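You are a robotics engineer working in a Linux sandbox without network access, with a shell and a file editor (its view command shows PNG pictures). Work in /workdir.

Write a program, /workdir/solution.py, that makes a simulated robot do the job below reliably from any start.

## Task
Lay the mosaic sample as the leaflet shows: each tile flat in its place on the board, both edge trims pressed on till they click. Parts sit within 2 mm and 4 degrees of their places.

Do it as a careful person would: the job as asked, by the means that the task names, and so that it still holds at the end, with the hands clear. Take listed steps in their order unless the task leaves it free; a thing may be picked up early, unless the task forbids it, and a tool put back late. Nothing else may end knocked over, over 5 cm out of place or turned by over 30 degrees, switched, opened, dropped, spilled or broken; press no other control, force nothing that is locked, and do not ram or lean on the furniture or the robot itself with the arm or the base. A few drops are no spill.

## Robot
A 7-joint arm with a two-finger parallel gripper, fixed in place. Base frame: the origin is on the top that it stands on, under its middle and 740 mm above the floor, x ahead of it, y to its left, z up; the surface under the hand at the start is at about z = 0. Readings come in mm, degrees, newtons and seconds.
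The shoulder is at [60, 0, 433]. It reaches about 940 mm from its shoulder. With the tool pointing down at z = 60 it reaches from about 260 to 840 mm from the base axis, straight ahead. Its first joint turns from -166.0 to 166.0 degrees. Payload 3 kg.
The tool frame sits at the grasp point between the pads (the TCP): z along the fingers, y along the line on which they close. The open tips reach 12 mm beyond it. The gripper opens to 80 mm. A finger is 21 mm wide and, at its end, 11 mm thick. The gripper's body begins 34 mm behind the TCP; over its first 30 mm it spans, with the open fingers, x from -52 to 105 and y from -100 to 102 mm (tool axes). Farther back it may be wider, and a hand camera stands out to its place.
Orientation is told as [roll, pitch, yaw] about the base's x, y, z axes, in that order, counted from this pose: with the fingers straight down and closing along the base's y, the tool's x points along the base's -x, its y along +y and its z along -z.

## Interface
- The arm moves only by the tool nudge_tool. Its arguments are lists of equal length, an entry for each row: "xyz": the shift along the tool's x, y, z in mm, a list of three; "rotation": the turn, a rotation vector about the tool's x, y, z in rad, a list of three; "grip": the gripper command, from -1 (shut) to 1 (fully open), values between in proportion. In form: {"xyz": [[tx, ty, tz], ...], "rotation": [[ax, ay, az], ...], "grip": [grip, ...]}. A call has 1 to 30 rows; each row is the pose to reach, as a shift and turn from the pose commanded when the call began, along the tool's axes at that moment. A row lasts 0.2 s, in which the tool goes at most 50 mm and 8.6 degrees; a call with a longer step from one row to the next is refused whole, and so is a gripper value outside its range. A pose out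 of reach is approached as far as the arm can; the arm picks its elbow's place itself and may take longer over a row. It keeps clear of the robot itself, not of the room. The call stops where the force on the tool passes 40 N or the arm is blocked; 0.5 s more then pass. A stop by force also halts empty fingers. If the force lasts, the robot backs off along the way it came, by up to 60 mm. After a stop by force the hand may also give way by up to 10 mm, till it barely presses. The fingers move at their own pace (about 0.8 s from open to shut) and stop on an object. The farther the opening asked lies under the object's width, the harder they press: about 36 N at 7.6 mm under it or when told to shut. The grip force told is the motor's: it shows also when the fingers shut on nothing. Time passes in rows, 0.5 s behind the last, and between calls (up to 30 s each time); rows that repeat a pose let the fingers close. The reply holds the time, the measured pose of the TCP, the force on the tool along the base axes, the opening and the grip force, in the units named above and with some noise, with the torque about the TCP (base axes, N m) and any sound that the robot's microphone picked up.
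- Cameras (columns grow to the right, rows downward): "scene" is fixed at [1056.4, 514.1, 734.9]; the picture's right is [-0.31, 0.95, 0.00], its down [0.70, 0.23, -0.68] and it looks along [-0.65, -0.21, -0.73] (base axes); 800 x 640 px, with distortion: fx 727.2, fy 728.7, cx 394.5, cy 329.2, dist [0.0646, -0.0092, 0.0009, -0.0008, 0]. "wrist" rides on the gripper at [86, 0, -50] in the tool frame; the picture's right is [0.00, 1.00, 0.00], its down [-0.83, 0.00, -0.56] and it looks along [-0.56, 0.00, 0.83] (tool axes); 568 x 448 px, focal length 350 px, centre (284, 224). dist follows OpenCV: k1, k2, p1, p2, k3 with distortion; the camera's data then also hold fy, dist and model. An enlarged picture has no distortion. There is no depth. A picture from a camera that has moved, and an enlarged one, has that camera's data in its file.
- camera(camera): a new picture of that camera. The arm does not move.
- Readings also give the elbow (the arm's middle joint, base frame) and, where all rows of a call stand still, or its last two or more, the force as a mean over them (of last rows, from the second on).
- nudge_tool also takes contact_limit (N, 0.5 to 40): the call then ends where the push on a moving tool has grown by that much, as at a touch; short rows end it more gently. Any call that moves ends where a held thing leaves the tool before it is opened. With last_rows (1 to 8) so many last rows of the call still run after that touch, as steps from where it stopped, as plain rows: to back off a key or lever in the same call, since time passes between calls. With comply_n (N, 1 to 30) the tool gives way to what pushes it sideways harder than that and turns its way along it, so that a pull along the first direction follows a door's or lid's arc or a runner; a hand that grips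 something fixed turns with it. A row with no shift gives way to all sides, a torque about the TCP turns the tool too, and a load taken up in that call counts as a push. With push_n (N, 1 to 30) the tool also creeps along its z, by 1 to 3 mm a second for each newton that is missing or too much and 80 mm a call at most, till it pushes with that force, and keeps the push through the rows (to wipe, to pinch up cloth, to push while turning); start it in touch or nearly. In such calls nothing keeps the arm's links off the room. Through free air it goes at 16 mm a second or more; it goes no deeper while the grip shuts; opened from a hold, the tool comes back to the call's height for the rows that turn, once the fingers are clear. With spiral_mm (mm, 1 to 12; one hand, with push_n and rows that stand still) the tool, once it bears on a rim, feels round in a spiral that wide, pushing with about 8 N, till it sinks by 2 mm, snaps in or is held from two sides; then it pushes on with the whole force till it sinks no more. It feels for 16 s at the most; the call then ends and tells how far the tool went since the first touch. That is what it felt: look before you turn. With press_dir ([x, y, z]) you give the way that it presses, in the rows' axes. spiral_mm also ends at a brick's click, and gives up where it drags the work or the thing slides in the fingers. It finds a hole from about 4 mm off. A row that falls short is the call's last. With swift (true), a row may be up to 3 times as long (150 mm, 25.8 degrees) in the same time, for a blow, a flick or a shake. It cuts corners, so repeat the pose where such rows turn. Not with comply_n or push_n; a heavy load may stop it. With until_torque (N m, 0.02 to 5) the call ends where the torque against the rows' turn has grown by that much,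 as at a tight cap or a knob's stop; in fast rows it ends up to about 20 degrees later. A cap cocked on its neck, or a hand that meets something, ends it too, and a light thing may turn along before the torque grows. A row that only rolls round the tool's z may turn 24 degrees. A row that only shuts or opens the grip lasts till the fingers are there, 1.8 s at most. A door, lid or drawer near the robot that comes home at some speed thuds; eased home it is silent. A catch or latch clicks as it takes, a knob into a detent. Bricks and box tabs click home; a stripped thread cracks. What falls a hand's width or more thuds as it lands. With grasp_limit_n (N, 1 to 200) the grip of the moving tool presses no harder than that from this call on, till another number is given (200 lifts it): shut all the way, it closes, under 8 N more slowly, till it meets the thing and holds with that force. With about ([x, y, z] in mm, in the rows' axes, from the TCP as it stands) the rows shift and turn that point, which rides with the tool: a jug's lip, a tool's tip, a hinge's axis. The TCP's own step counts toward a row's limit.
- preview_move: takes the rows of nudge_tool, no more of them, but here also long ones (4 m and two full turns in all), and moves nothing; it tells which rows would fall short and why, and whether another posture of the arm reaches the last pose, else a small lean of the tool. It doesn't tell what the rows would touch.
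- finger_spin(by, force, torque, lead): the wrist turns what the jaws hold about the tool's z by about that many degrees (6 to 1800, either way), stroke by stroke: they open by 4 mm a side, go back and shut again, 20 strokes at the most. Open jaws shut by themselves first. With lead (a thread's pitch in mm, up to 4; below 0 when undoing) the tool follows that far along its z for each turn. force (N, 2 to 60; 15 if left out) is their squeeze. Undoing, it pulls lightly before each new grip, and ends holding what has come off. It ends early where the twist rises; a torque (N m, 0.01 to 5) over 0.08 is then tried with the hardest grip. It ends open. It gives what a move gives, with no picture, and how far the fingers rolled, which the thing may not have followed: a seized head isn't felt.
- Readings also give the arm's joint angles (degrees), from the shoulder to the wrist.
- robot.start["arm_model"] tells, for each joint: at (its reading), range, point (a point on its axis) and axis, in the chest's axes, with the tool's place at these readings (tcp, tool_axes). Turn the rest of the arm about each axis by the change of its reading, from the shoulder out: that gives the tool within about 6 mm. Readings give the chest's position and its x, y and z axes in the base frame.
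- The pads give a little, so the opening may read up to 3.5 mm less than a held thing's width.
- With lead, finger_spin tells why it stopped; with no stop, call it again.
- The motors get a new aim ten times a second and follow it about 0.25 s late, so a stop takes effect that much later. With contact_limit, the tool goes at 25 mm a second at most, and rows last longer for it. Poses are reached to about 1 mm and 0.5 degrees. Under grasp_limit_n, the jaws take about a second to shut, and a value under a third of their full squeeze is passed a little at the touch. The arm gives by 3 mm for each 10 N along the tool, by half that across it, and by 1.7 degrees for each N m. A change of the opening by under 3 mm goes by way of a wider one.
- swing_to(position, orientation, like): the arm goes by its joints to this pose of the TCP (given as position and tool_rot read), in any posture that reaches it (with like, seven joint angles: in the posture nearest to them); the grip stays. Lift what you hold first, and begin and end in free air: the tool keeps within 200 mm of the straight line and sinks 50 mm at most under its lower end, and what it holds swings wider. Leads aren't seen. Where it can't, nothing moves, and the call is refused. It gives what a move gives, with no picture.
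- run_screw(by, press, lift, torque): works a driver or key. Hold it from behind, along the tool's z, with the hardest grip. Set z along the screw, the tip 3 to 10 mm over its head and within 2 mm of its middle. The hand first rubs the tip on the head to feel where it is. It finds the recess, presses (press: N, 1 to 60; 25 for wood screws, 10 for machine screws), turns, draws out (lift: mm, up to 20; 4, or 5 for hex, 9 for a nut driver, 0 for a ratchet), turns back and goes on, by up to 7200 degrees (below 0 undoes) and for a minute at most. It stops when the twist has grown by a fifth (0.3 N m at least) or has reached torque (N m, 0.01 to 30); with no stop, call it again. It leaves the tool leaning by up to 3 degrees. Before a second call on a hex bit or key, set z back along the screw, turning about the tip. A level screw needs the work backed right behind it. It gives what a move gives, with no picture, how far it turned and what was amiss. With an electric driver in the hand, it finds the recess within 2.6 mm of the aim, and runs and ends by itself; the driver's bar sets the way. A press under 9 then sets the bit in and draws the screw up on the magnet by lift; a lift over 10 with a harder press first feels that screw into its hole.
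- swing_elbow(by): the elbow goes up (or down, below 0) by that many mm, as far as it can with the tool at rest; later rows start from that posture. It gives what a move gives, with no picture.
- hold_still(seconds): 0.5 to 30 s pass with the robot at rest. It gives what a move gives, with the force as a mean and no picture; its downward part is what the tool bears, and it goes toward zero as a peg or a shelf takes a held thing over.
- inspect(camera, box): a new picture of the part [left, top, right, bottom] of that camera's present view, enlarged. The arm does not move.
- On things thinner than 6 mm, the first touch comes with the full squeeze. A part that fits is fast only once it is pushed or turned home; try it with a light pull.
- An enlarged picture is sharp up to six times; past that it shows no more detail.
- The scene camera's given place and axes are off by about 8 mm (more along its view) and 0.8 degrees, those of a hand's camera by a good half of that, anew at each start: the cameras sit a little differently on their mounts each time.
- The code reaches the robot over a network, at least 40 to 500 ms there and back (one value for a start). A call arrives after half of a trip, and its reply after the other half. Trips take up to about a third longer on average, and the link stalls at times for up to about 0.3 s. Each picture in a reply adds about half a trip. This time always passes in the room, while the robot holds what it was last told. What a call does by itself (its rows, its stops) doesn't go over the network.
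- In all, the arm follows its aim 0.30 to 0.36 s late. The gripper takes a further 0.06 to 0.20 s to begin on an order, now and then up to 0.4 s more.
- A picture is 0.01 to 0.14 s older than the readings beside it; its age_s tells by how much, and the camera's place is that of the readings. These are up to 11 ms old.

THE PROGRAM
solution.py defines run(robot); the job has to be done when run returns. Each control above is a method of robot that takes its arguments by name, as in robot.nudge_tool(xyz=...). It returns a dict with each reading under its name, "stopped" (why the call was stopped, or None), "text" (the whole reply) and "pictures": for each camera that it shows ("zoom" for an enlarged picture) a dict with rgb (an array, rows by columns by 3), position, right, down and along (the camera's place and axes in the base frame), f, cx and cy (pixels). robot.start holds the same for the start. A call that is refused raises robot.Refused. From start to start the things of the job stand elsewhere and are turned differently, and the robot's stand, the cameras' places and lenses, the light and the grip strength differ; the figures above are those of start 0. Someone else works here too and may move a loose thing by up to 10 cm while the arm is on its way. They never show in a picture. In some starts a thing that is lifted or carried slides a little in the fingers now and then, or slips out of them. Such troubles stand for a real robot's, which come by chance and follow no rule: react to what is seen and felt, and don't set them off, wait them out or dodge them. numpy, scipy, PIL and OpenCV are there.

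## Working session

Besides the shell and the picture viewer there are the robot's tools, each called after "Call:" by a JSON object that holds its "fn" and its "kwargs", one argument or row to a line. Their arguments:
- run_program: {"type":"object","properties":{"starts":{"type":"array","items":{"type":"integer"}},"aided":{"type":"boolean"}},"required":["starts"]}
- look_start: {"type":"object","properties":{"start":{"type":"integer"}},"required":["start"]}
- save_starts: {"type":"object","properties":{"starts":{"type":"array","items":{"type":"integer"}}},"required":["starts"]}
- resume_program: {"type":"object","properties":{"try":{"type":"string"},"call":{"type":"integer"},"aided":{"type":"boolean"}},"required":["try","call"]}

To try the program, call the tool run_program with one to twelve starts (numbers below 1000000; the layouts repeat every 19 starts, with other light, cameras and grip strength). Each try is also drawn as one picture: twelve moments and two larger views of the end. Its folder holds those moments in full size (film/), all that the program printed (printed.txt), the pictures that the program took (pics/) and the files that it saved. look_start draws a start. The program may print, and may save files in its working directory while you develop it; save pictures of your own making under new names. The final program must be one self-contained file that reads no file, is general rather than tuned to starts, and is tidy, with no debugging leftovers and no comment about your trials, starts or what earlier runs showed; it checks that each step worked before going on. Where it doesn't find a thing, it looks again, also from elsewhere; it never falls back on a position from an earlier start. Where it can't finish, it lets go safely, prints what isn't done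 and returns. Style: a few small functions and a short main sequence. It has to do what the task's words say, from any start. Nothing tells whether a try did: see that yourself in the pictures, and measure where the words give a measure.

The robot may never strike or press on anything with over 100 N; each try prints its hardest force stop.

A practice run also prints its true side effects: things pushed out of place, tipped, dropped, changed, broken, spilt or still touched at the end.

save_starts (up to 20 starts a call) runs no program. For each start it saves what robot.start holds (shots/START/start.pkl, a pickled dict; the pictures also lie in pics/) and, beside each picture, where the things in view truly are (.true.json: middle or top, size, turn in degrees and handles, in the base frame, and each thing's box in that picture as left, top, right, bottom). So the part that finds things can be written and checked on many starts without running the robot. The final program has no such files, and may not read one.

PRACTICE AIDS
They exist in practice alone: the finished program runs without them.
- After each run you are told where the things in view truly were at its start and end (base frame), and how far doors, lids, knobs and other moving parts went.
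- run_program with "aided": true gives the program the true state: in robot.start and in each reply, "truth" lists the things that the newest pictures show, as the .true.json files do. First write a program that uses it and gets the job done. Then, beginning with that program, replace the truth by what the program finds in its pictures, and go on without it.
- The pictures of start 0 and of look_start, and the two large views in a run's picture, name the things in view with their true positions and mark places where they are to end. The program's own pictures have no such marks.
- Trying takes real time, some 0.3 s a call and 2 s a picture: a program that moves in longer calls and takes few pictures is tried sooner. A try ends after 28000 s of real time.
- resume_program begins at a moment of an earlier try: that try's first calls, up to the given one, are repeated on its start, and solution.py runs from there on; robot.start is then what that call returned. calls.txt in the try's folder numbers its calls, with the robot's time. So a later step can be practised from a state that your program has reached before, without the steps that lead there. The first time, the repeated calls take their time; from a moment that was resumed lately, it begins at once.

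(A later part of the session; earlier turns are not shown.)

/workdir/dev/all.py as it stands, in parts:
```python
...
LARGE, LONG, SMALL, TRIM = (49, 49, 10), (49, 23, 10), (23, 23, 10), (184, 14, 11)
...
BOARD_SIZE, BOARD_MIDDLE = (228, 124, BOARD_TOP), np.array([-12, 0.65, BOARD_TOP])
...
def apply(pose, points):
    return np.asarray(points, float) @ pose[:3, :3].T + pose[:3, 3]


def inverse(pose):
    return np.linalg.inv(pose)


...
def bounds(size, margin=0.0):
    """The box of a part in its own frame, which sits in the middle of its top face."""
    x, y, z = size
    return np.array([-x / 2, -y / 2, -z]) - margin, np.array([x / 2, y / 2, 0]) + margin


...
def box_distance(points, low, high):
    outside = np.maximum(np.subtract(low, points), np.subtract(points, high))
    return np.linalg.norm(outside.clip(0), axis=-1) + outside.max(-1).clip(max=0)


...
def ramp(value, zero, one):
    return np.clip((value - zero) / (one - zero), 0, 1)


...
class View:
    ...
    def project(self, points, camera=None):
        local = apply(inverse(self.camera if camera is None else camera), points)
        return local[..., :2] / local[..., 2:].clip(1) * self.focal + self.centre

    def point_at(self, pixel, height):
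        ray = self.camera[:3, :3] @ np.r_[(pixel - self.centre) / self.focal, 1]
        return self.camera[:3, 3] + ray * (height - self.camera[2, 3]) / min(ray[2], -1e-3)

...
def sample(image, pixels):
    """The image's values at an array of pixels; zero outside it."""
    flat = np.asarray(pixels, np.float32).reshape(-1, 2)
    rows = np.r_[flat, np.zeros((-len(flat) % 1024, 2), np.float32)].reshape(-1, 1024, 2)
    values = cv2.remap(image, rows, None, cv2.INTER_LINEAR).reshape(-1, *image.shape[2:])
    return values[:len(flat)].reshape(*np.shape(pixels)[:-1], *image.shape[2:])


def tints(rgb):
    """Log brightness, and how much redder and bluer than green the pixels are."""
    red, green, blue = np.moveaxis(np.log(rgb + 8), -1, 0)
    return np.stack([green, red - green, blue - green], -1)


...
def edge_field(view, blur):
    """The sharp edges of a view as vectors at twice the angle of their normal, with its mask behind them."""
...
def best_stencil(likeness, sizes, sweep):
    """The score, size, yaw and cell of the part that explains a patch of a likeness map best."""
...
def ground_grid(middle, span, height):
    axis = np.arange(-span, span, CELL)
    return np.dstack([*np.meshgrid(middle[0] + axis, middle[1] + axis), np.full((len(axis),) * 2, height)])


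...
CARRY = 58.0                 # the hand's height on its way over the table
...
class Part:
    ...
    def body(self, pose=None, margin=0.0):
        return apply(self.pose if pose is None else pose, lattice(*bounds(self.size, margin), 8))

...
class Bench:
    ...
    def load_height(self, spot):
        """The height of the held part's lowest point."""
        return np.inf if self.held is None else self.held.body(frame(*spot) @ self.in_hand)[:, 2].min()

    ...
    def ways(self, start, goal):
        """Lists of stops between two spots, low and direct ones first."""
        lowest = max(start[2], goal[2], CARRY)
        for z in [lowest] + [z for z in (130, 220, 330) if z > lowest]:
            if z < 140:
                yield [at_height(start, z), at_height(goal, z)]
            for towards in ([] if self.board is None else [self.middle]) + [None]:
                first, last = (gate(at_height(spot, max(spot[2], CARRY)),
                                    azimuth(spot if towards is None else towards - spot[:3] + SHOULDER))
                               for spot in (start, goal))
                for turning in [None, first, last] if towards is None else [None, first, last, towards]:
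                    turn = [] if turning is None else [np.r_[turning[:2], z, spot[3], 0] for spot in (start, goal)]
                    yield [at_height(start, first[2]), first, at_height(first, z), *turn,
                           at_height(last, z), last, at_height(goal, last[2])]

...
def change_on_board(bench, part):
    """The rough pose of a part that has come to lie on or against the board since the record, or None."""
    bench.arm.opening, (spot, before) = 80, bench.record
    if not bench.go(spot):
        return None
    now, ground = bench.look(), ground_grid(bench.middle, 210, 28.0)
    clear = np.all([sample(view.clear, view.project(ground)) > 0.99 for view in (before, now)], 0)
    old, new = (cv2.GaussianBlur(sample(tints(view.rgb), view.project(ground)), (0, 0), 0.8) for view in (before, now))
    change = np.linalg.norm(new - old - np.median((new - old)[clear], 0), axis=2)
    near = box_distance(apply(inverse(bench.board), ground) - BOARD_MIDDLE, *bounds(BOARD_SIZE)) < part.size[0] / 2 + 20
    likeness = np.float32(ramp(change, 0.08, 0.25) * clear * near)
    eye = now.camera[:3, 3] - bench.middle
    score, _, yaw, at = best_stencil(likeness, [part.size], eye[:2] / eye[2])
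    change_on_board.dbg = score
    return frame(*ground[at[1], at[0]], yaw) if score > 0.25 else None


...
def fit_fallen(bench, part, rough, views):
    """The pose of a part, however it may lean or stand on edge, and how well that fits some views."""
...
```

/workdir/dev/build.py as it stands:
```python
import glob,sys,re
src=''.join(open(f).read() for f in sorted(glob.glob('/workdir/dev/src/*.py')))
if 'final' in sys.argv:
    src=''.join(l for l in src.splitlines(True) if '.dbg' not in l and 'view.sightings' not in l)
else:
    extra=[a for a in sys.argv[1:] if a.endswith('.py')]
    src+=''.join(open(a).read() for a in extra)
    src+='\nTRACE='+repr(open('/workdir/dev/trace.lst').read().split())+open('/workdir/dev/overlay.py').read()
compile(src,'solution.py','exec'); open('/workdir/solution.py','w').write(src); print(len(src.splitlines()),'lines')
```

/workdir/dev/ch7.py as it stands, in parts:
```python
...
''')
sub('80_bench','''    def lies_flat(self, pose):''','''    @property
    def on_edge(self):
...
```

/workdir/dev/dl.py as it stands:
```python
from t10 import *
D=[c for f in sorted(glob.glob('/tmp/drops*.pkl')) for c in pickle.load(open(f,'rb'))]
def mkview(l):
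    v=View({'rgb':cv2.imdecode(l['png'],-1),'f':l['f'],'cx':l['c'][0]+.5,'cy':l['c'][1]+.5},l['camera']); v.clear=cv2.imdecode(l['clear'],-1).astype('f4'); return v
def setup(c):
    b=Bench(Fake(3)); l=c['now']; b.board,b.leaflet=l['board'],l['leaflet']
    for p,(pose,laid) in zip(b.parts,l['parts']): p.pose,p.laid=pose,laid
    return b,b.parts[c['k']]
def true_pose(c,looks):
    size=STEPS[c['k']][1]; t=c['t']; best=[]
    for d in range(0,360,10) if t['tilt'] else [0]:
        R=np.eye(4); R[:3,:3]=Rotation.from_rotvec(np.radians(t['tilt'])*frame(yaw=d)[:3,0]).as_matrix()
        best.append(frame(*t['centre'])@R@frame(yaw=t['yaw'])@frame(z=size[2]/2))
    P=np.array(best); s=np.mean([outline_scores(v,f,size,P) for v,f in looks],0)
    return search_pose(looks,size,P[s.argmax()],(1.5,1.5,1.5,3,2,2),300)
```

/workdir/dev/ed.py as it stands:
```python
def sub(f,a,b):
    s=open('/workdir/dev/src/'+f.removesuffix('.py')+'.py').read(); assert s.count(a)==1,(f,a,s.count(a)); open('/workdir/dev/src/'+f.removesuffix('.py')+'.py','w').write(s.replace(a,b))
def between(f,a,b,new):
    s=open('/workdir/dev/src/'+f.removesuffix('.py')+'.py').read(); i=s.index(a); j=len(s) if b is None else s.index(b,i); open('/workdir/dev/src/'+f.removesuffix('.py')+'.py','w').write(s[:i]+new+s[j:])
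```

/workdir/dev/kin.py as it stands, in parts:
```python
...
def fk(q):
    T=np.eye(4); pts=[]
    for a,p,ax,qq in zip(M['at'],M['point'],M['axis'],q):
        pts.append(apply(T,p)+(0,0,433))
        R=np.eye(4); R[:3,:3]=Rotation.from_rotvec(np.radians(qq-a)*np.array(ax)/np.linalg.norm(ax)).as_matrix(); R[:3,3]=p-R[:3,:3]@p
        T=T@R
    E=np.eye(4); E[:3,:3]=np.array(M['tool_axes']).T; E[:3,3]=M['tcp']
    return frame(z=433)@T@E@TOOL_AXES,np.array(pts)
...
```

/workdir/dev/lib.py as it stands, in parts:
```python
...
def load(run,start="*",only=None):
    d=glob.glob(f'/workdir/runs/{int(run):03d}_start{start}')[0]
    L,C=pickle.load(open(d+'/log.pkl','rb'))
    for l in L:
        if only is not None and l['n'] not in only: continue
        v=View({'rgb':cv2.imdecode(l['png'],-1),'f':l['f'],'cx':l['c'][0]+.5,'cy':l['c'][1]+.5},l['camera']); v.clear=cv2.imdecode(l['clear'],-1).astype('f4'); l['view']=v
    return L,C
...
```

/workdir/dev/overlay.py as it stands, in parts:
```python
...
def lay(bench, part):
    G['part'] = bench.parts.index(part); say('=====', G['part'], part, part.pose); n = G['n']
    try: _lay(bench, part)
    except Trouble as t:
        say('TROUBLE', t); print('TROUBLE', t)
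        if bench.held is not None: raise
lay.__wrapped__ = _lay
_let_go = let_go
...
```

```bash
cd /workdir/runs; sed -n 72,100p 043_start66/trace.txt | cut -c1-190;  cd ../dev; python3 - <<'E'
import pickle
L,C=pickle.load(open('/workdir/runs/043_start66/log.pkl','rb'))
for n,tag,r in C:
    if 486<n<516: print(n,tag,r['position'],r['tool_rot'],r['gripper_width'],r['contact_force'])
print([(l['n'],l['tag'][-12:]) for l in L if 480<l['n']<560])
E
grep -h "heard" ../runs/04[23]*/trace.txt | cut -c1-120 | sort -k4 | head -30
```

```text
 487   722 ===== 7 black long tile [358.   48.7  10.  132.    0.    0. ]
 490   727 sight  black long tile -> True (1.00 True [-1.3  -0.43 -0.48] [351.1  43.2  10.  129.2   0.    0. ]) 
 504   749  measure_hold  -> True (1.67 0.52) 
 505   751 pick  black long tile G[351.1  43.2  15.5 129.2   0. ] o37 -> True  
 512   761    heard crash place/carry/go (463.10 206.00 91.10)
 513   766    FORCED DROP black long tile [-69.52 -55.44  85.5   93.99]
 513   766   go  [505.46 338.79  58.   132.91   0.  ] -> False  
 516   770  change_on_board  black long tile -> None 0.21 
 536   800  sight  black long tile -> False  
 539   806   noted 4 missing (black long tile)
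 540   806   noted 4 missing (black long tile)
 544   817   noted 1 missing (black long tile)
 545   817   noted 4 missing (black long tile)
 549   827   noted 3 missing ()
 550   827   noted 4 missing ()
 550   827  fit_freely  black long tile [700.1 935.1  10.   66.    0.    0. ] -> ([700.1 935.1  10.   66.    0.    0. ] 0)  
 560   847  fit_freely  black long tile [462.1 207.   10.  136.9   0.    0. ] -> ([ 448.2  230.1   30.1 -140.9    2.9   -7.3] 0.35)  
 560   847 find_dropped  black long tile -> None (err [ 3.02 -2.26  4.11] true on board [-64.31 -24.74  21.  ]) [8.4]
 567   867 pick  black long tile G[448.2 230.1  40.  -55.5  12. ] o64.81812228969166 -> False  
 572   875  change_on_board  black long tile -> None 0.24 
 590   901  sight  black long tile -> False  
 594   909   noted 2 missing (black long tile)
 595   909   noted 4 missing (black long tile)
 598   913   noted 2 missing (black long tile)
 599   913   noted 4 missing (black long tile)
 602   918   noted 3 missing (black long tile)
 603   918   noted 4 missing (black long tile)
 606   923   noted 3 missing (black long tile)
 607   923   noted 4 missing (black long tile)
489 sight/go [359.1, 47.4, 87.5] [-0.2, 0.2, 132.2] 79.3 [0.4, -1.4, -0.1]
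492 go [454.7, 56.6, 90.2] [-0.1, 0.4, 129.2] 56.3 [0.3, -0.5, 0.2]
493 SWING [455.5, 58.3, 89.6] [0.1, 0.1, 129.3] 40.7 [0.3, -0.3, -0.5]
494 SWING [278.1, 31.9, 89.9] [0.1, 0.2, 129.0] 36.9 [0.5, 0.1, 0.2]
496 go [350.3, 43.5, 40.6] [-0.1, -0.3, 129.5] 36.9 [-0.3, 0.6, -0.3]
497 pick [350.3, 43.5, 40.6] [-0.1, -0.2, 129.5] 36.9 [-0.4, 0.4, 0.4]
498 pick [350.2, 44.3, 15.7] [-0.1, -0.2, 129.5] 36.9 [-0.5, 1.0, -0.8]
499 pick/settle [350.2, 44.3, 15.8] [-0.1, -0.2, 129.5] 36.9 [0.4, -0.3, -0.4]
500 pick/settle [350.2, 44.3, 15.8] [-0.1, -0.2, 129.5] 36.9 [0.2, 0.1, 0.9]
501 pick/settle [351.4, 44.3, 16.6] [-0.1, -0.3, 129.5] 36.9 [0.7, 0.2, -0.2]
502 pick/settle [351.1, 43.5, 15.7] [-0.1, -0.2, 129.5] 36.9 [-0.5, 0.2, -0.5]
503 pick [351.1, 43.5, 15.6] [-0.1, -0.2, 129.5] 22.0 [1.0, -0.2, -0.4]
505 pick [350.6, 43.4, 57.6] [-0.1, -0.2, 129.5] 22.0 [-0.2, -1.3, -0.1]
507 place/carry/go [268.4, 70.2, 90.6] [0.0, -0.1, 139.6] 22.0 [0.3, 0.1, -0.4]
508 SWING [269.1, 69.3, 89.5] [-0.1, -0.1, 139.5] 22.0 [0.1, 0.9, -0.3]
509 SWING [439.4, 126.2, 89.5] [0.2, 0.1, 139.2] 22.0 [-0.4, 0.4, -0.1]
511 place/carry/go [463.1, 206.1, 91.1] [-0.2, 0.2, 136.9] 22.0 [-0.4, -0.1, 0.3]
512 place/carry/go [463.1, 206.0, 91.1] [-0.2, 0.2, 136.9] 34.3 [0.3, 0.8, 0.2]
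513 place/carry/go [463.1, 206.0, 91.1] [-0.2, 0.2, 136.9] 0.1 [0.8, 0.7, -0.1]
515 find_dropped/change_on_board/go [421.2, 245.9, 201.2] [0.2, -0.2, 42.9] 80.2 [0.5, 0.6, 0.1]
[(487, 'keep_record'), (490, 'sight'), (504, 'measure_hold'), (516, 'nge_on_board'), (519, 'ropped/sight'), (524, 'ropped/sight'), (530, 'ropped/sight'), (533, 'ropped/sight'), (536, 'ropped/sight'), (539, 'opped/survey'), (540, 'opped/survey'), (544, 'opped/survey'), (545, 'opped/survey'), (549, 'opped/survey'), (550, 'opped/survey'), (553, 'd/fit_freely'), (556, 'd/fit_freely')]
 512   761    heard crash place/carry/go (463.10 206.00 91.10)
 836  1194  heard snap pick (569.30 -193.00 40.10)
```

```bash
cd /workdir/runs; grep -H "FORCED DROP" */trace.txt | python3 -c "
import sys,re
for l in sys.stdin:
    v=[float(x) for x in re.search(r'\[(.*)\]',l).group(1).split()]
    if v[2]>55.5: print(l.strip()[:120])
"; grep -l "crash" */trace.txt; cd ../dev; cat kin.py | head -60
```

```text
042_start111/trace.txt: 969  1916    FORCED DROP white large tile [-92.68 -12.09  84.4  -89.98]
042_start111/trace.txt:1193  2297    FORCED DROP black long tile [ -46.04  -47.89   85.   -107.68]
042_start111/trace.txt:1341  2578    FORCED DROP blue long tile [-92.86 -11.8   83.3  -89.98]
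042_start111/trace.txt:1444  2751    FORCED DROP teal small tile [ -91.61 -104.78   83.9  -116.08]
042_start112/trace.txt: 254   348    FORCED DROP teal long tile [-26.39 -12.09  62.1   90.01]
042_start114/trace.txt: 300   474    FORCED DROP teal long tile [ 94.01 100.89  84.7  -92.58]
042_start115/trace.txt: 242   381    FORCED DROP white large tile [-51.65 -49.65  85.1  -52.47]
042_start116/trace.txt: 689   979    FORCED DROP black long tile [-38.49 108.28  85.8  102.08]
042_start117/trace.txt: 195   368    FORCED DROP teal long tile [-57.91 -23.33  84.2  -75.67]
042_start117/trace.txt: 666  1250    FORCED DROP black long tile [52.12 14.73 75.4  89.93]
043_start59/trace.txt: 527   794    FORCED DROP black long tile [43.91 21.52 84.   90.78]
043_start60/trace.txt: 135   203    FORCED DROP teal long tile [-26.18 -14.16  68.7  -90.04]
043_start66/trace.txt: 513   766    FORCED DROP black long tile [-69.52 -55.44  85.5   93.99]
043_start69/trace.txt: 611   940    FORCED DROP black long tile [51.38 13.52 68.8  90.24]
043_start72/trace.txt: 196   311    FORCED DROP black small tile [ -23.53   50.1    86.4  -100.65]
043_start66/trace.txt
from lib import *
M=pickle.load(open('/workdir/shots/1/start.pkl','rb'))['arm_model']
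def fk(q):
    T=np.eye(4); pts=[]
    for a,p,ax,qq in zip(M['at'],M['point'],M['axis'],q):
        pts.append(apply(T,p)+(0,0,433))
        R=np.eye(4); R[:3,:3]=Rotation.from_rotvec(np.radians(qq-a)*np.array(ax)/np.linalg.norm(ax)).as_matrix(); R[:3,3]=p-R[:3,:3]@p
        T=T@R
    E=np.eye(4); E[:3,:3]=np.array(M['tool_axes']).T; E[:3,3]=M['tcp']
    return frame(z=433)@T@E@TOOL_AXES,np.array(pts)
LO,HI=np.array(M['range']).T
def ik(H,like,w=1e-3):
    def c(q):
        D=inverse(H)@fk(q)[0]; return np.r_[D[:3,3],Rotation.from_matrix(D[:3,:3]).as_rotvec()*300,w*(q-like)]
    r=least_squares(c,np.clip(like,LO+1e-3,HI-1e-3),bounds=(LO,HI)); return r.x,np.linalg.norm(r.fun[:6])
if __name__=='__main__':
  for q in ([-105.6, 26.4, 59.0, 140.7, -44.3, 32.9, -108.1],[-123.5, 9.3, 76.0, 159.5, -26.4, 20.3, -19.8],[-136.9, 48.9, 82.4, 153.5, -74.6, 50.5, 11.2],[-126.2, -43.0, 98.0, 154.1, 71.1, 45.9, -85.9],[-138.7, 13.8, 128.7, 147.1, -31.1, 42.7, -84.0],[-78.4, 2.5, 41.4, 159.7, -5.6, 18.4, 4.1]):
    q=np.array(q); H,P=fk(q); u=unframe(H); az=azimuth(u)
    q2,e=ik(H,np.array([az,15,0,145,0,20,az-u[3]]),1e-2)
    D=np.array([unframe(inverse(H)@fk(q+(q2-q)*k)[0]) for k in np.linspace(0,1,21)])
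    print(u.round(),'elbow off',(frame(yaw=-az)[:3,:3]@(P[3]-SHOULDER)).round(),q2.round(),'dev',D.min(0).round(),D.max(0).round())
```

```bash
cd /workdir/dev; cat > k3.py <<'E'
from kin import *
rows=[]
for f in sorted(glob.glob('/workdir/runs/04[23]*/log.pkl')):
    if 'start60' in f or 'start66' in f: continue
    try: L,C=pickle.load(open(f,'rb'))
    except Exception: continue
    del L
    for (n0,t0,a),(n1,t1,b) in zip(C,C[1:]):
        if t1=='SWING' and 80<b['position'][2]<110:
            q0,q1=np.array(a['joint angles']),np.array(b['joint angles'])
            P=[fk(q0+(q1-q0)*k)[0] for k in np.linspace(0,1,21)]
            z=np.array([p[2,3] for p in P]); z-=np.linspace(z[0],z[-1],21)
            tilt=max(np.degrees(np.arccos(min(1,p[2,2]))) for p in P)
            rows.append((abs(q1[4]-q0[4])>90,z.min(),z.max(),tilt,b['t']-a['t'],a['gripper_width']))
R=np.array(rows,float)
for k in (0,1):
    S=R[R[:,0]==k]; print(k,len(S)); print(np.percentile(S[:,1:5],[0,1,10,50,90,99,100],axis=0).round(1))
E
python3 k3.py
```

```text
0 125
[[-15.    0.    0.    1. ]
 [-13.2   0.    0.    1. ]
 [ -1.8   0.    0.1   1.2]
 [ -0.    0.    0.3   1.4]
 [ -0.    0.    1.1   2.2]
 [  0.    0.    6.1   2.7]
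 [  0.    0.    6.8   2.8]]
1 118
[[-2.1  0.   0.8  4.3]
 [-2.1  0.   0.9  4.3]
 [-1.9  0.   1.   4.4]
 [-1.6  0.   1.2  4.5]
 [-1.4  0.   1.4  4.7]
 [-1.3  0.   1.5  4.8]
 [-1.3  0.   1.6  4.8]]
```

```bash
cd /workdir/dev; cat dd.py; echo ------; cat d1.py; echo ------; cat d3.py; echo -----; cat dr.py; python3 dr.py 43 2>&1 | cut -c1-150 | head -70
```

```text
# dataset of drops: record view, change view, three fit views, truth
from lib import *
import sys
out=[]
for d in sorted(glob.glob('/workdir/runs/%03d_start*/log.pkl'%int(sys.argv[1]))):
    L,C=pickle.load(open(d,'rb')); rec=None; last=None
    for i,l in enumerate(L):
        if l['tag'].endswith('keep_record'): rec=l
        if l['tag'].endswith('change_on_board'):
            fits=list(itertools.takewhile(lambda m:m['tag'].endswith('fit_freely'),L[i+1:]))
            k=l['part']; size=STEPS[k][1]
            T=[t for t in l['truth'] if t['name'].split()[0]==NAMES[size].split()[0]]
            known=[apply(p,(0,0,-5)) for j,(p,laid) in enumerate(l['parts']) if p is not None and j!=k]
            T=[t for t in T if all(np.linalg.norm(t['centre']-c)>6 for c in known)]
            T=[t for t in T if box_distance(apply(inverse(l['board']),t['centre'])-BOARD_MIDDLE,*bounds(BOARD_SIZE))<25]
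            if len(T)==1 and len(fits)==3:
                key=(k,tuple(T[0]['centre']))
                if key!=last: out.append(dict(run=d.split('/')[-2],k=k,rec=rec,now=l,fits=fits,t=T[0])); last=key
print(len(out)); pickle.dump(out,open('/tmp/drops%s.pkl'%sys.argv[1],'wb'))
------
from dl import *
I=[]
for i,c in enumerate(D):
    b,p=setup(c); looks=[(v,edge_field(v,2.0)) for v in map(mkview,c['fits'])]
    pose,s=true_pose(c,looks); c['pose']=pose
    q=apply(inverse(b.board),c['t']['centre'])
    if q[2]>7: print(i,str(p)[:11],q.round(),'t',c['t']['tilt'],'%.2f'%s,end=' | ')
    if q[2]>7 and len(I)<40:
        v=looks[0][0]; u=v.project(apply(pose,(0,0,-5))).round().astype(int); im=cv2.getRectSubPix(bgr(v),(200,200),tuple(map(float,u))); cv2.putText(im,str(i),(3,18),0,.6,(255,255,0),2); I.append(im)
cv2.imwrite('../v/a.png',grid(I,8,(150,150)))
pickle.dump(D,open('/tmp/drops42.pkl','wb'))
------
from dl import *
o=[]
for i,c in enumerate(D):
    b,p=setup(c); rec=mkview(c['rec']); now=mkview(c['now'])
    b.record=(None,rec); b.go=lambda s:True; b.look=lambda:now
    r=change_on_board(b,p)
    if r is not None and c['t']['centre'][2]>7:
        e=apply(inverse(c['pose']),r[:3,3])[:2]; o.append('%d%s:%.0f,%.0f(%.2f)'%(i,'T' if p.size==TRIM else '',*e,change_on_board.dbg))
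print(' '.join(o))
-----
import sys,re,glob
for d in sorted(glob.glob('/workdir/runs/%03d_start*'%int(sys.argv[1]))):
    if sys.argv[2:] and d.split('start')[1] not in sys.argv[2:]: continue
    print('==',d.split('start')[1]); cur=None
    def flush():
        if cur and (len(cur[1])>3 or 'T' in cur[1]): print(' ',cur[0],''.join(cur[1])[:150])
        elif cur: ok.append(1)
    ok=[]
    for l in open(d+'/trace.txt'):
        l=re.sub(r' +',' ',l.strip())
        if '=====' in l: flush(); cur=None
        if 'FORCED DROP' in l or 'held thing left' in l and not cur: cur=[l.replace('FORCED DROP ','')[:60],[]]
        if not cur: 
            if 'TROUBLE' in l: print(' ',l)
            continue
        if 'find_dropped' in l and 'STOP' not in l and 'heard' not in l: cur[1].append(' F'+l.split()[0])
        elif ' pick ' in l and '->' in l: cur[1].append('p' if 'False' in l else 'P')
        elif 'TROUBLE' in l: cur[1].append('T')
        elif ' free_up ' in l: cur[1].append('u')
    flush(); print('  quick recoveries',len(ok))
== 59
  527 794 black long tile [43.91 21.52 84. 90.78]  F542u F564u F600pP
  quick recoveries 5
== 60
  135 203 teal long tile [-26.18 -14.16 68.7 -90.04]  F148u F167u F186u F205u F224u F243u F262u F281u F300u F319u F338u F357u F376uT
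  414 748 black small tile [-24.92 25.8 53.5 -0.14]  F427u F446u F465u F484u F503u F522u F631u F645u F664u F683u F702u F721uT
  1209 2088 gold edge trim [ -0.26 -47.16 53.4 179.96]  F1222PPPPPPPPPPT
  1524 2545 gold edge trim [ 11.06 -13.5 54.05 178.06]  F1540pP F1634pP F1736pP F1874pP F1974pP F2121pPT
  3802 6299 TROUBLE the black small tile could not be laid
  5008 8187 TROUBLE the gold edge trim could not be laid
  5753 9509 TROUBLE the gold edge trim could not be laid
  6294 10288 TROUBLE the gold edge trim could not be laid
  6581 10756 TROUBLE the gold edge trim is nowhere to be seen
  quick recoveries 3
== 61
  quick recoveries 7
== 66
  513 766 black long tile [-69.52 -55.44 85.5 93.99]  F560p F656p F678p F714 F910p F974p F1065p F1131u F1225p F1316u F1398uT
  1832 3169 TROUBLE the blue long tile is nowhere to be seen
  2347 3951 teal long tile [-26.61 -12.16 53.6 -90.18]  F2368p F2389pP F2553pP F2646pP F2738u F2751u F2838pT
  3178 5472 TROUBLE the black small tile could not be laid
  4052 7073 TROUBLE the blue long tile is nowhere to be seen
  5165 9173 TROUBLE the blue long tile could not be laid
  quick recoveries 3
== 67
  quick recoveries 5
== 69
  224 330 teal long tile [-128.53 -43.14 52.1 119.74]  F238u F257P
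  quick recoveries 8
== 70
  quick recoveries 5
== 72
  quick recoveries 3
```

```bash
cd /workdir/dev; python3 dd.py 43; cat > d1b.py <<'E'
from dl import *
D=pickle.load(open('/tmp/drops43.pkl','rb'))
for i,c in enumerate(D):
    b,p=setup(c); looks=[(v,edge_field(v,2.0)) for v in map(mkview,c['fits'])]
    pose,s=true_pose(c,looks); c['pose']=pose
    q=apply(inverse(b.board),c['t']['centre'])
    print(43+i,c['run'][-2:],c['now']['n'],str(p)[:11],q.round(),'t',c['t']['tilt'],'%.2f'%s,end=' | ')
pickle.dump(D,open('/tmp/drops43.pkl','wb'))
E
python3 d1b.py; python3 -c "
import pickle; print(len(pickle.load(open('/tmp/drops42.pkl','rb'))))"; cp /tmp/drops4*.pkl /workdir/dev/; ls -la drops*
```

```text
48
43 59 142 blue large  [-65.  13.  21.] t 0 0.54 | 44 59 221 black small [-25.  27.  21.] t 0 0.37 | 45 59 424 blue small  [-16. -34.  31.] t 0 0.45 | 46 59 670 blue long t [ 82. -15.  25.] t 9 0.55 | 47 59 794 gold edge t [ -7. -37.  32.] t 0 0.51 | 48 60 138 teal long t [-31.  -8.  27.] t 24 0.53 | 49 60 417 black small [-35.  31.  28.] t 148 0.19 | 50 60 811 grey long t [-31.  -8.  27.] t 23 0.37 | 51 60 1212 gold edge t [  4. -82.   6.] t 180 0.24 | 52 60 1530 gold edge t [ 10. -10.  32.] t 174 0.29 | 53 60 1624 gold edge t [-0. 48. 28.] t 180 0.25 | 54 60 1864 gold edge t [ 1. 48. 28.] t 180 0.24 | 55 60 1964 gold edge t [ 1. 47. 28.] t 180 0.24 | 56 60 2111 gold edge t [ 1. 44. 27.] t 178 0.22 | 57 60 2371 teal long t [-25. -26.  24.] t 6 0.37 | 58 60 2874 black small [-28.  28.  26.] t 158 0.24 | 59 60 3155 black small [-25.  26.  21.] t 180 0.23 | 60 60 3806 gold edge t [ 1. 49. 28.] t 180 0.27 | 61 60 3929 gold edge t [  2. -48.  28.] t 180 0.25 | 62 60 4115 gold edge t [  1. -48.  28.] t 180 0.29 | 63 60 4284 gold edge t [  0. -48.  28.] t 180 0.28 | 64 60 4457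 gold edge t [ -0. -49.  28.] t 180 0.27 | 65 60 4642 gold edge t [ -0. -48.  28.] t 180 0.28 | 66 60 4835 gold edge t [ -0. -49.  28.] t 180 0.28 | 67 60 5011 gold edge t [  0. -48.  28.] t 180 0.28 | 68 60 5867 gold edge t [  2. -49.  28.] t 180 0.24 | 69 60 6298 gold edge t [  2. -49.  28.] t 180 0.28 | 70 61 177 teal long t [-15. -27.  25.] t 0 0.55 | 71 61 309 white large [  5. -28.  28.] t 8 0.62 | 72 61 638 blue long t [ 79. -12.  21.] t 0 0.53 | 73 61 687 teal small  [78. 33. 24.] t 14 0.48 | 74 61 769 gold edge t [-60. -81.  16.] t 18 0.49 | 75 66 150 blue large  [-23.  23.  25.] t 0 0.57 | 76 66 2851 black small [-26.  27.  21.] t 0 0.32 | 77 66 3452 blue long t [-25. -12.  21.] t 0 0.53 | 78 67 444 grey long t [13. 27. 21.] t 0 0.53 | 79 67 673 teal small  [78. 26. 21.] t 180 0.19 | 80 69 228 teal long t [-142.  -53.   12.] t 90 0.50 | 81 69 488 grey long t [13. 25. 23.] t 11 0.51 | 82 69 616 black long  [52. 13. 21.] t 0 0.35 | 83 70 82 white long  [-64. -26.  21.] t 0 0.55 | 84 70 163 teal long t [-16. -12.  25.] t 11 0.55 | 85 70 295 white large [ 13. -13.  21.] t 0 0.59 | 86 70 459 black long  [52. 12. 21.] t 0 0.39 | 87 70 768 gold edge t [  4. -24.  32.] t 0 0.48 | 88 72 201 black small [ 2. 81.  5.] t 180 0.23 | 89 72 365 grey long t [56. 35. 26.] t 5 0.51 | 90 72 596 teal small  [79. 26. 21.] t 0 0.55 | 47
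-rw-r--r-- 1 agent agent 28525576 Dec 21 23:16 drops42.pkl
-rw-r--r-- 1 agent agent 27881593 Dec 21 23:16 drops43.pkl
```

```bash
cd /workdir/dev; cat > d8.py <<'E'
from dl import *
SKIP={28,35,36,38}
def good(i,c):
    r,n=c['run'][-2:],c['now']['n']
    if i in SKIP: return False
    if c['run'][:3]=='043' and (r=='60' and n>417 and n not in (1212,1530) or r=='66' and n>500): return False
    return True
G=[(i,c) for i,c in enumerate(D) if good(i,c)]
def prep(c):
    b,p=setup(c); before,now=mkview(c['rec']),mkview(c['now'])
    ground = ground_grid(b.middle, 210, 28.0)
    clear = np.all([sample(view.clear, view.project(ground)) > 0.99 for view in (before, now)], 0)
    old, new = (cv2.GaussianBlur(sample(tints(view.rgb), view.project(ground)), (0, 0), 0.8) for view in (before, now))
    near = box_distance(apply(inverse(b.board), ground) - BOARD_MIDDLE, *bounds(BOARD_SIZE)) < p.size[0] / 2 + 20
    eye = now.camera[:3, 3] - b.middle
    return dict(b=b,p=p,ground=ground,clear=clear,old=old,new=new,near=near,sweep=eye[:2]/eye[2],now=now)
def v0(d):
    diff=d['new']-d['old']; change=np.linalg.norm(diff-np.median(diff[d['clear']],0),axis=2)
    return ramp(change,0.08,0.25)
def mk(lo,hi,w=(1,1,1)):
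    def f(d):
        diff=d['new']-d['old']; change=np.linalg.norm((diff-np.median(diff[d['clear']],0))*w,axis=2)
        return ramp(change,lo,hi)
    return f
def mklog(c0,w=(1,1,1)):
    def f(d):
        diff=d['new']-d['old']; change=np.linalg.norm((diff-np.median(diff[d['clear']],0))*w,axis=2)
        return ramp(np.log(change+1e-3),np.log(0.08),np.log(c0))
    return f
def mkloc(k,lo,hi):
    def f(d):
        diff=(d['new']-d['old']); diff=np.where(d['clear'][...,None],diff,np.median(diff[d['clear']],0))
        bg=(cv2.medianBlur(np.uint8(np.clip(128+100*diff,0,255)),k)-128.)/100
        return ramp(np.linalg.norm(diff-bg,axis=2),lo,hi)
    return f
if __name__=='__main__':
  V={'v0':v0,'r.08-.6':mk(.08,.6),'r.1-1':mk(.1,1),'log.8':mklog(.8),'log.8w':mklog(.8,(.6,1.3,1.3)),'loc':mkloc(61,.08,.4),'loc2':mkloc(75,.08,.7)}
  R={k:[] for k in V}
  for i,c in G:
    d=prep(c); p=d['p']
    for k,f in V.items():
        s,_,yaw,at=best_stencil(np.float32(f(d)*d['clear']*d['near']),[p.size],d['sweep'])
        g=d['ground'][at[1],at[0]]; t=apply(c['pose'],(0,0,-5)); t=d['now'].point_at(d['now'].project(t+(0,0,5)),28)
        R[k].append((i,np.linalg.norm((g-t)[:2]),s,p.size==TRIM))
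  for k,r in R.items():
    print(k,'|',' '.join('%d:%.0f(%.2f)'%x[:3] for x in r if x[1]>(30 if x[3] else 16)),'| min good scores',np.sort([x[2] for x in r if x[1]<=16])[:5].round(2))
  print(len(G))
E
python3 d8.py
```

```text
v0 | 9:86(0.68) 10:91(0.89) 12:196(0.31) 14:111(0.34) 26:17(0.58) 29:66(0.78) 31:19(0.59) 33:19(0.58) 39:97(0.34) 52:69(0.53) 53:86(0.62) 79:28(0.53) 93:20(0.51) | min good scores [0.34 0.38 0.4  0.43 0.5 ]
r.08-.6 | 10:92(0.78) 12:58(0.18) 14:182(0.16) 29:57(0.69) 39:97(0.16) 53:55(0.52) 79:19(0.53) | min good scores [0.33 0.37 0.38 0.45 0.46]
r.1-1 | 10:92(0.60) 12:58(0.12) 14:182(0.11) 29:56(0.57) 31:17(0.48) 39:98(0.09) 53:54(0.58) | min good scores [0.22 0.25 0.26 0.27 0.33]
log.8 | 10:92(0.78) 12:56(0.21) 14:111(0.21) 29:58(0.69) 31:17(0.58) 39:97(0.22) 53:55(0.48) 79:23(0.50) 93:25(0.35) | min good scores [0.34 0.41 0.43 0.46 0.47]
log.8w | 10:92(0.76) 12:56(0.20) 14:111(0.18) 29:58(0.66) 39:98(0.15) 53:55(0.52) | min good scores [0.29 0.39 0.39 0.39 0.43]
loc | 10:92(0.83) 12:60(0.24) 14:111(0.24) 29:58(0.71) 31:17(0.62) 39:97(0.24) 52:66(0.68) 53:59(0.69) 79:23(0.53) | min good scores [0.38 0.47 0.48 0.5  0.52]
loc2 | 10:92(0.74) 12:60(0.16) 14:182(0.14) 29:57(0.66) 39:97(0.14) 53:54(0.60) | min good scores [0.3  0.36 0.38 0.39 0.4 ]
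71
```

```bash
cd /workdir/dev; cat > ch8.py <<'E'
from ed import *
sub('85_look','''    change = np.linalg.norm(new - old - np.median((new - old)[clear], 0), axis=2)
''','''    change = np.linalg.norm((new - old - np.median((new - old)[clear], 0)) * (0.6, 1.3, 1.3), axis=2)
''')
sub('85_look','ramp(change, 0.08, 0.25) * clear * near','np.log10(change.clip(0.08, 0.8) / 0.08) * clear * near')
sub('80_bench','''        """Lists of stops between two spots, low and direct ones first."""
        lowest = max(start[2], goal[2], CARRY)
''','''        """Lists of stops between two spots, low and direct ones first: a tile that falls far may break."""
        spare = 0 if self.held is None else max(self.load_height(start) - 42, 0)
        lowest = max(start[2] - spare, goal[2], CARRY)
''')
E
python3 ch8.py; python3 build.py; cat > d2.py <<'E'
from d8 import *
import sys
bad=0;n=0;t0=time.time();sc=[]
for i,c in G:
    if i in (10,29,53) or sys.argv[1:] and str(i) not in sys.argv[1:]: continue
    b,p=setup(c); rec=mkview(c['rec']); now=mkview(c['now'])
    b.record=(None,rec); b.go=lambda s:True; b.look=lambda:now
    rough=change_on_board(b,p)
    if rough is None: print(i,'no change',change_on_board.dbg); continue
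    pose,s=fit_fallen(b,p,rough,[mkview(l) for l in c['fits']])
    A,B=p.body(pose),p.body(c['pose']); e=np.linalg.norm(A[:,None]-B[None],axis=2).min(1).max(); n+=1
    if e>3 or s<0.42: print(i,c['run'],c['now']['n'],p,'rough off',apply(inverse(c['pose']),rough[:3,3])[:2].round(),'err %.1f score %.2f'%(e,s),'tilt',c['t']['tilt'],'z',c['t']['centre'][2]); bad+=e>3
    else: sc.append(e)
print(n,'bad',bad,'median err %.1f'%np.median(sc),'%.1fs each'%((time.time()-t0)/n))
E
python3 d2.py
```

```text
1819 lines
8 042_start111 99 white long tile rough off [ 7. 17.] err 3.5 score 0.38 tilt 90 z 12.0
12 no change 0.20192494988441467
14 no change 0.177774116396904
24 042_start114 388 black small tile rough off [2. 1.] err 0.9 score 0.37 tilt 0 z 21.0
27 042_start114 1297 gold edge trim rough off [-14. -11.] err 9.7 score 0.42 tilt 180 z 6.0
37 042_start116 939 gold edge trim rough off [-12.  -8.] err 7.7 score 0.43 tilt 180 z 6.0
39 no change 0.14528274536132812
44 042_start117 669 black long tile rough off [-0. -2.] err 2.1 score 0.37 tilt 5 z 23.0
48 043_start59 221 black small tile rough off [1. 2.] err 0.9 score 0.37 tilt 0 z 21.0
55 043_start60 1212 gold edge trim rough off [-14. -12.] err 8.6 score 0.48 tilt 180 z 6.0
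56 043_start60 1530 gold edge trim rough off [ 6. -1.] err 10.6 score 0.44 tilt 174 z 32.0
86 043_start69 616 black long tile rough off [-0.  3.] err 0.3 score 0.36 tilt 0 z 21.0
90 043_start70 459 black long tile rough off [ 1. -6.] err 0.7 score 0.39 tilt 0 z 21.0
65 bad 5 median err 0.2 3.4s each
```

```bash
cd /workdir/dev; python3 - <<'E'
s=open('overlay.py').read()
s=s.replace("        if bench.held is not None: raise\n","        raise\n")
open('overlay.py','w').write(s)
E
cp -r src src_v8; python3 build.py; python3 t11.py 16 | head -3; du -sh /workdir/runs; df -h /workdir | tail -1
```

```text
1819 lines
16 wall from shoulder 519
   0 white long tile [222. -13.] r163 pinch n8 off [0. 0.] twist 15 lean 0 rel 164 open 67 room 10 -> [320.   0.] r482 dyaw 3 1.0s
   2 teal long tile [179. 125.] r173 pinch n8 off [-0.  0.] twist 0 lean -25 rel 139 open 37 room 8 -> [300. 100.] r476 dyaw -18 1.8s
5.2G	/workdir/runs
/dev/vda        252G  6.9G   75G   9% /
```

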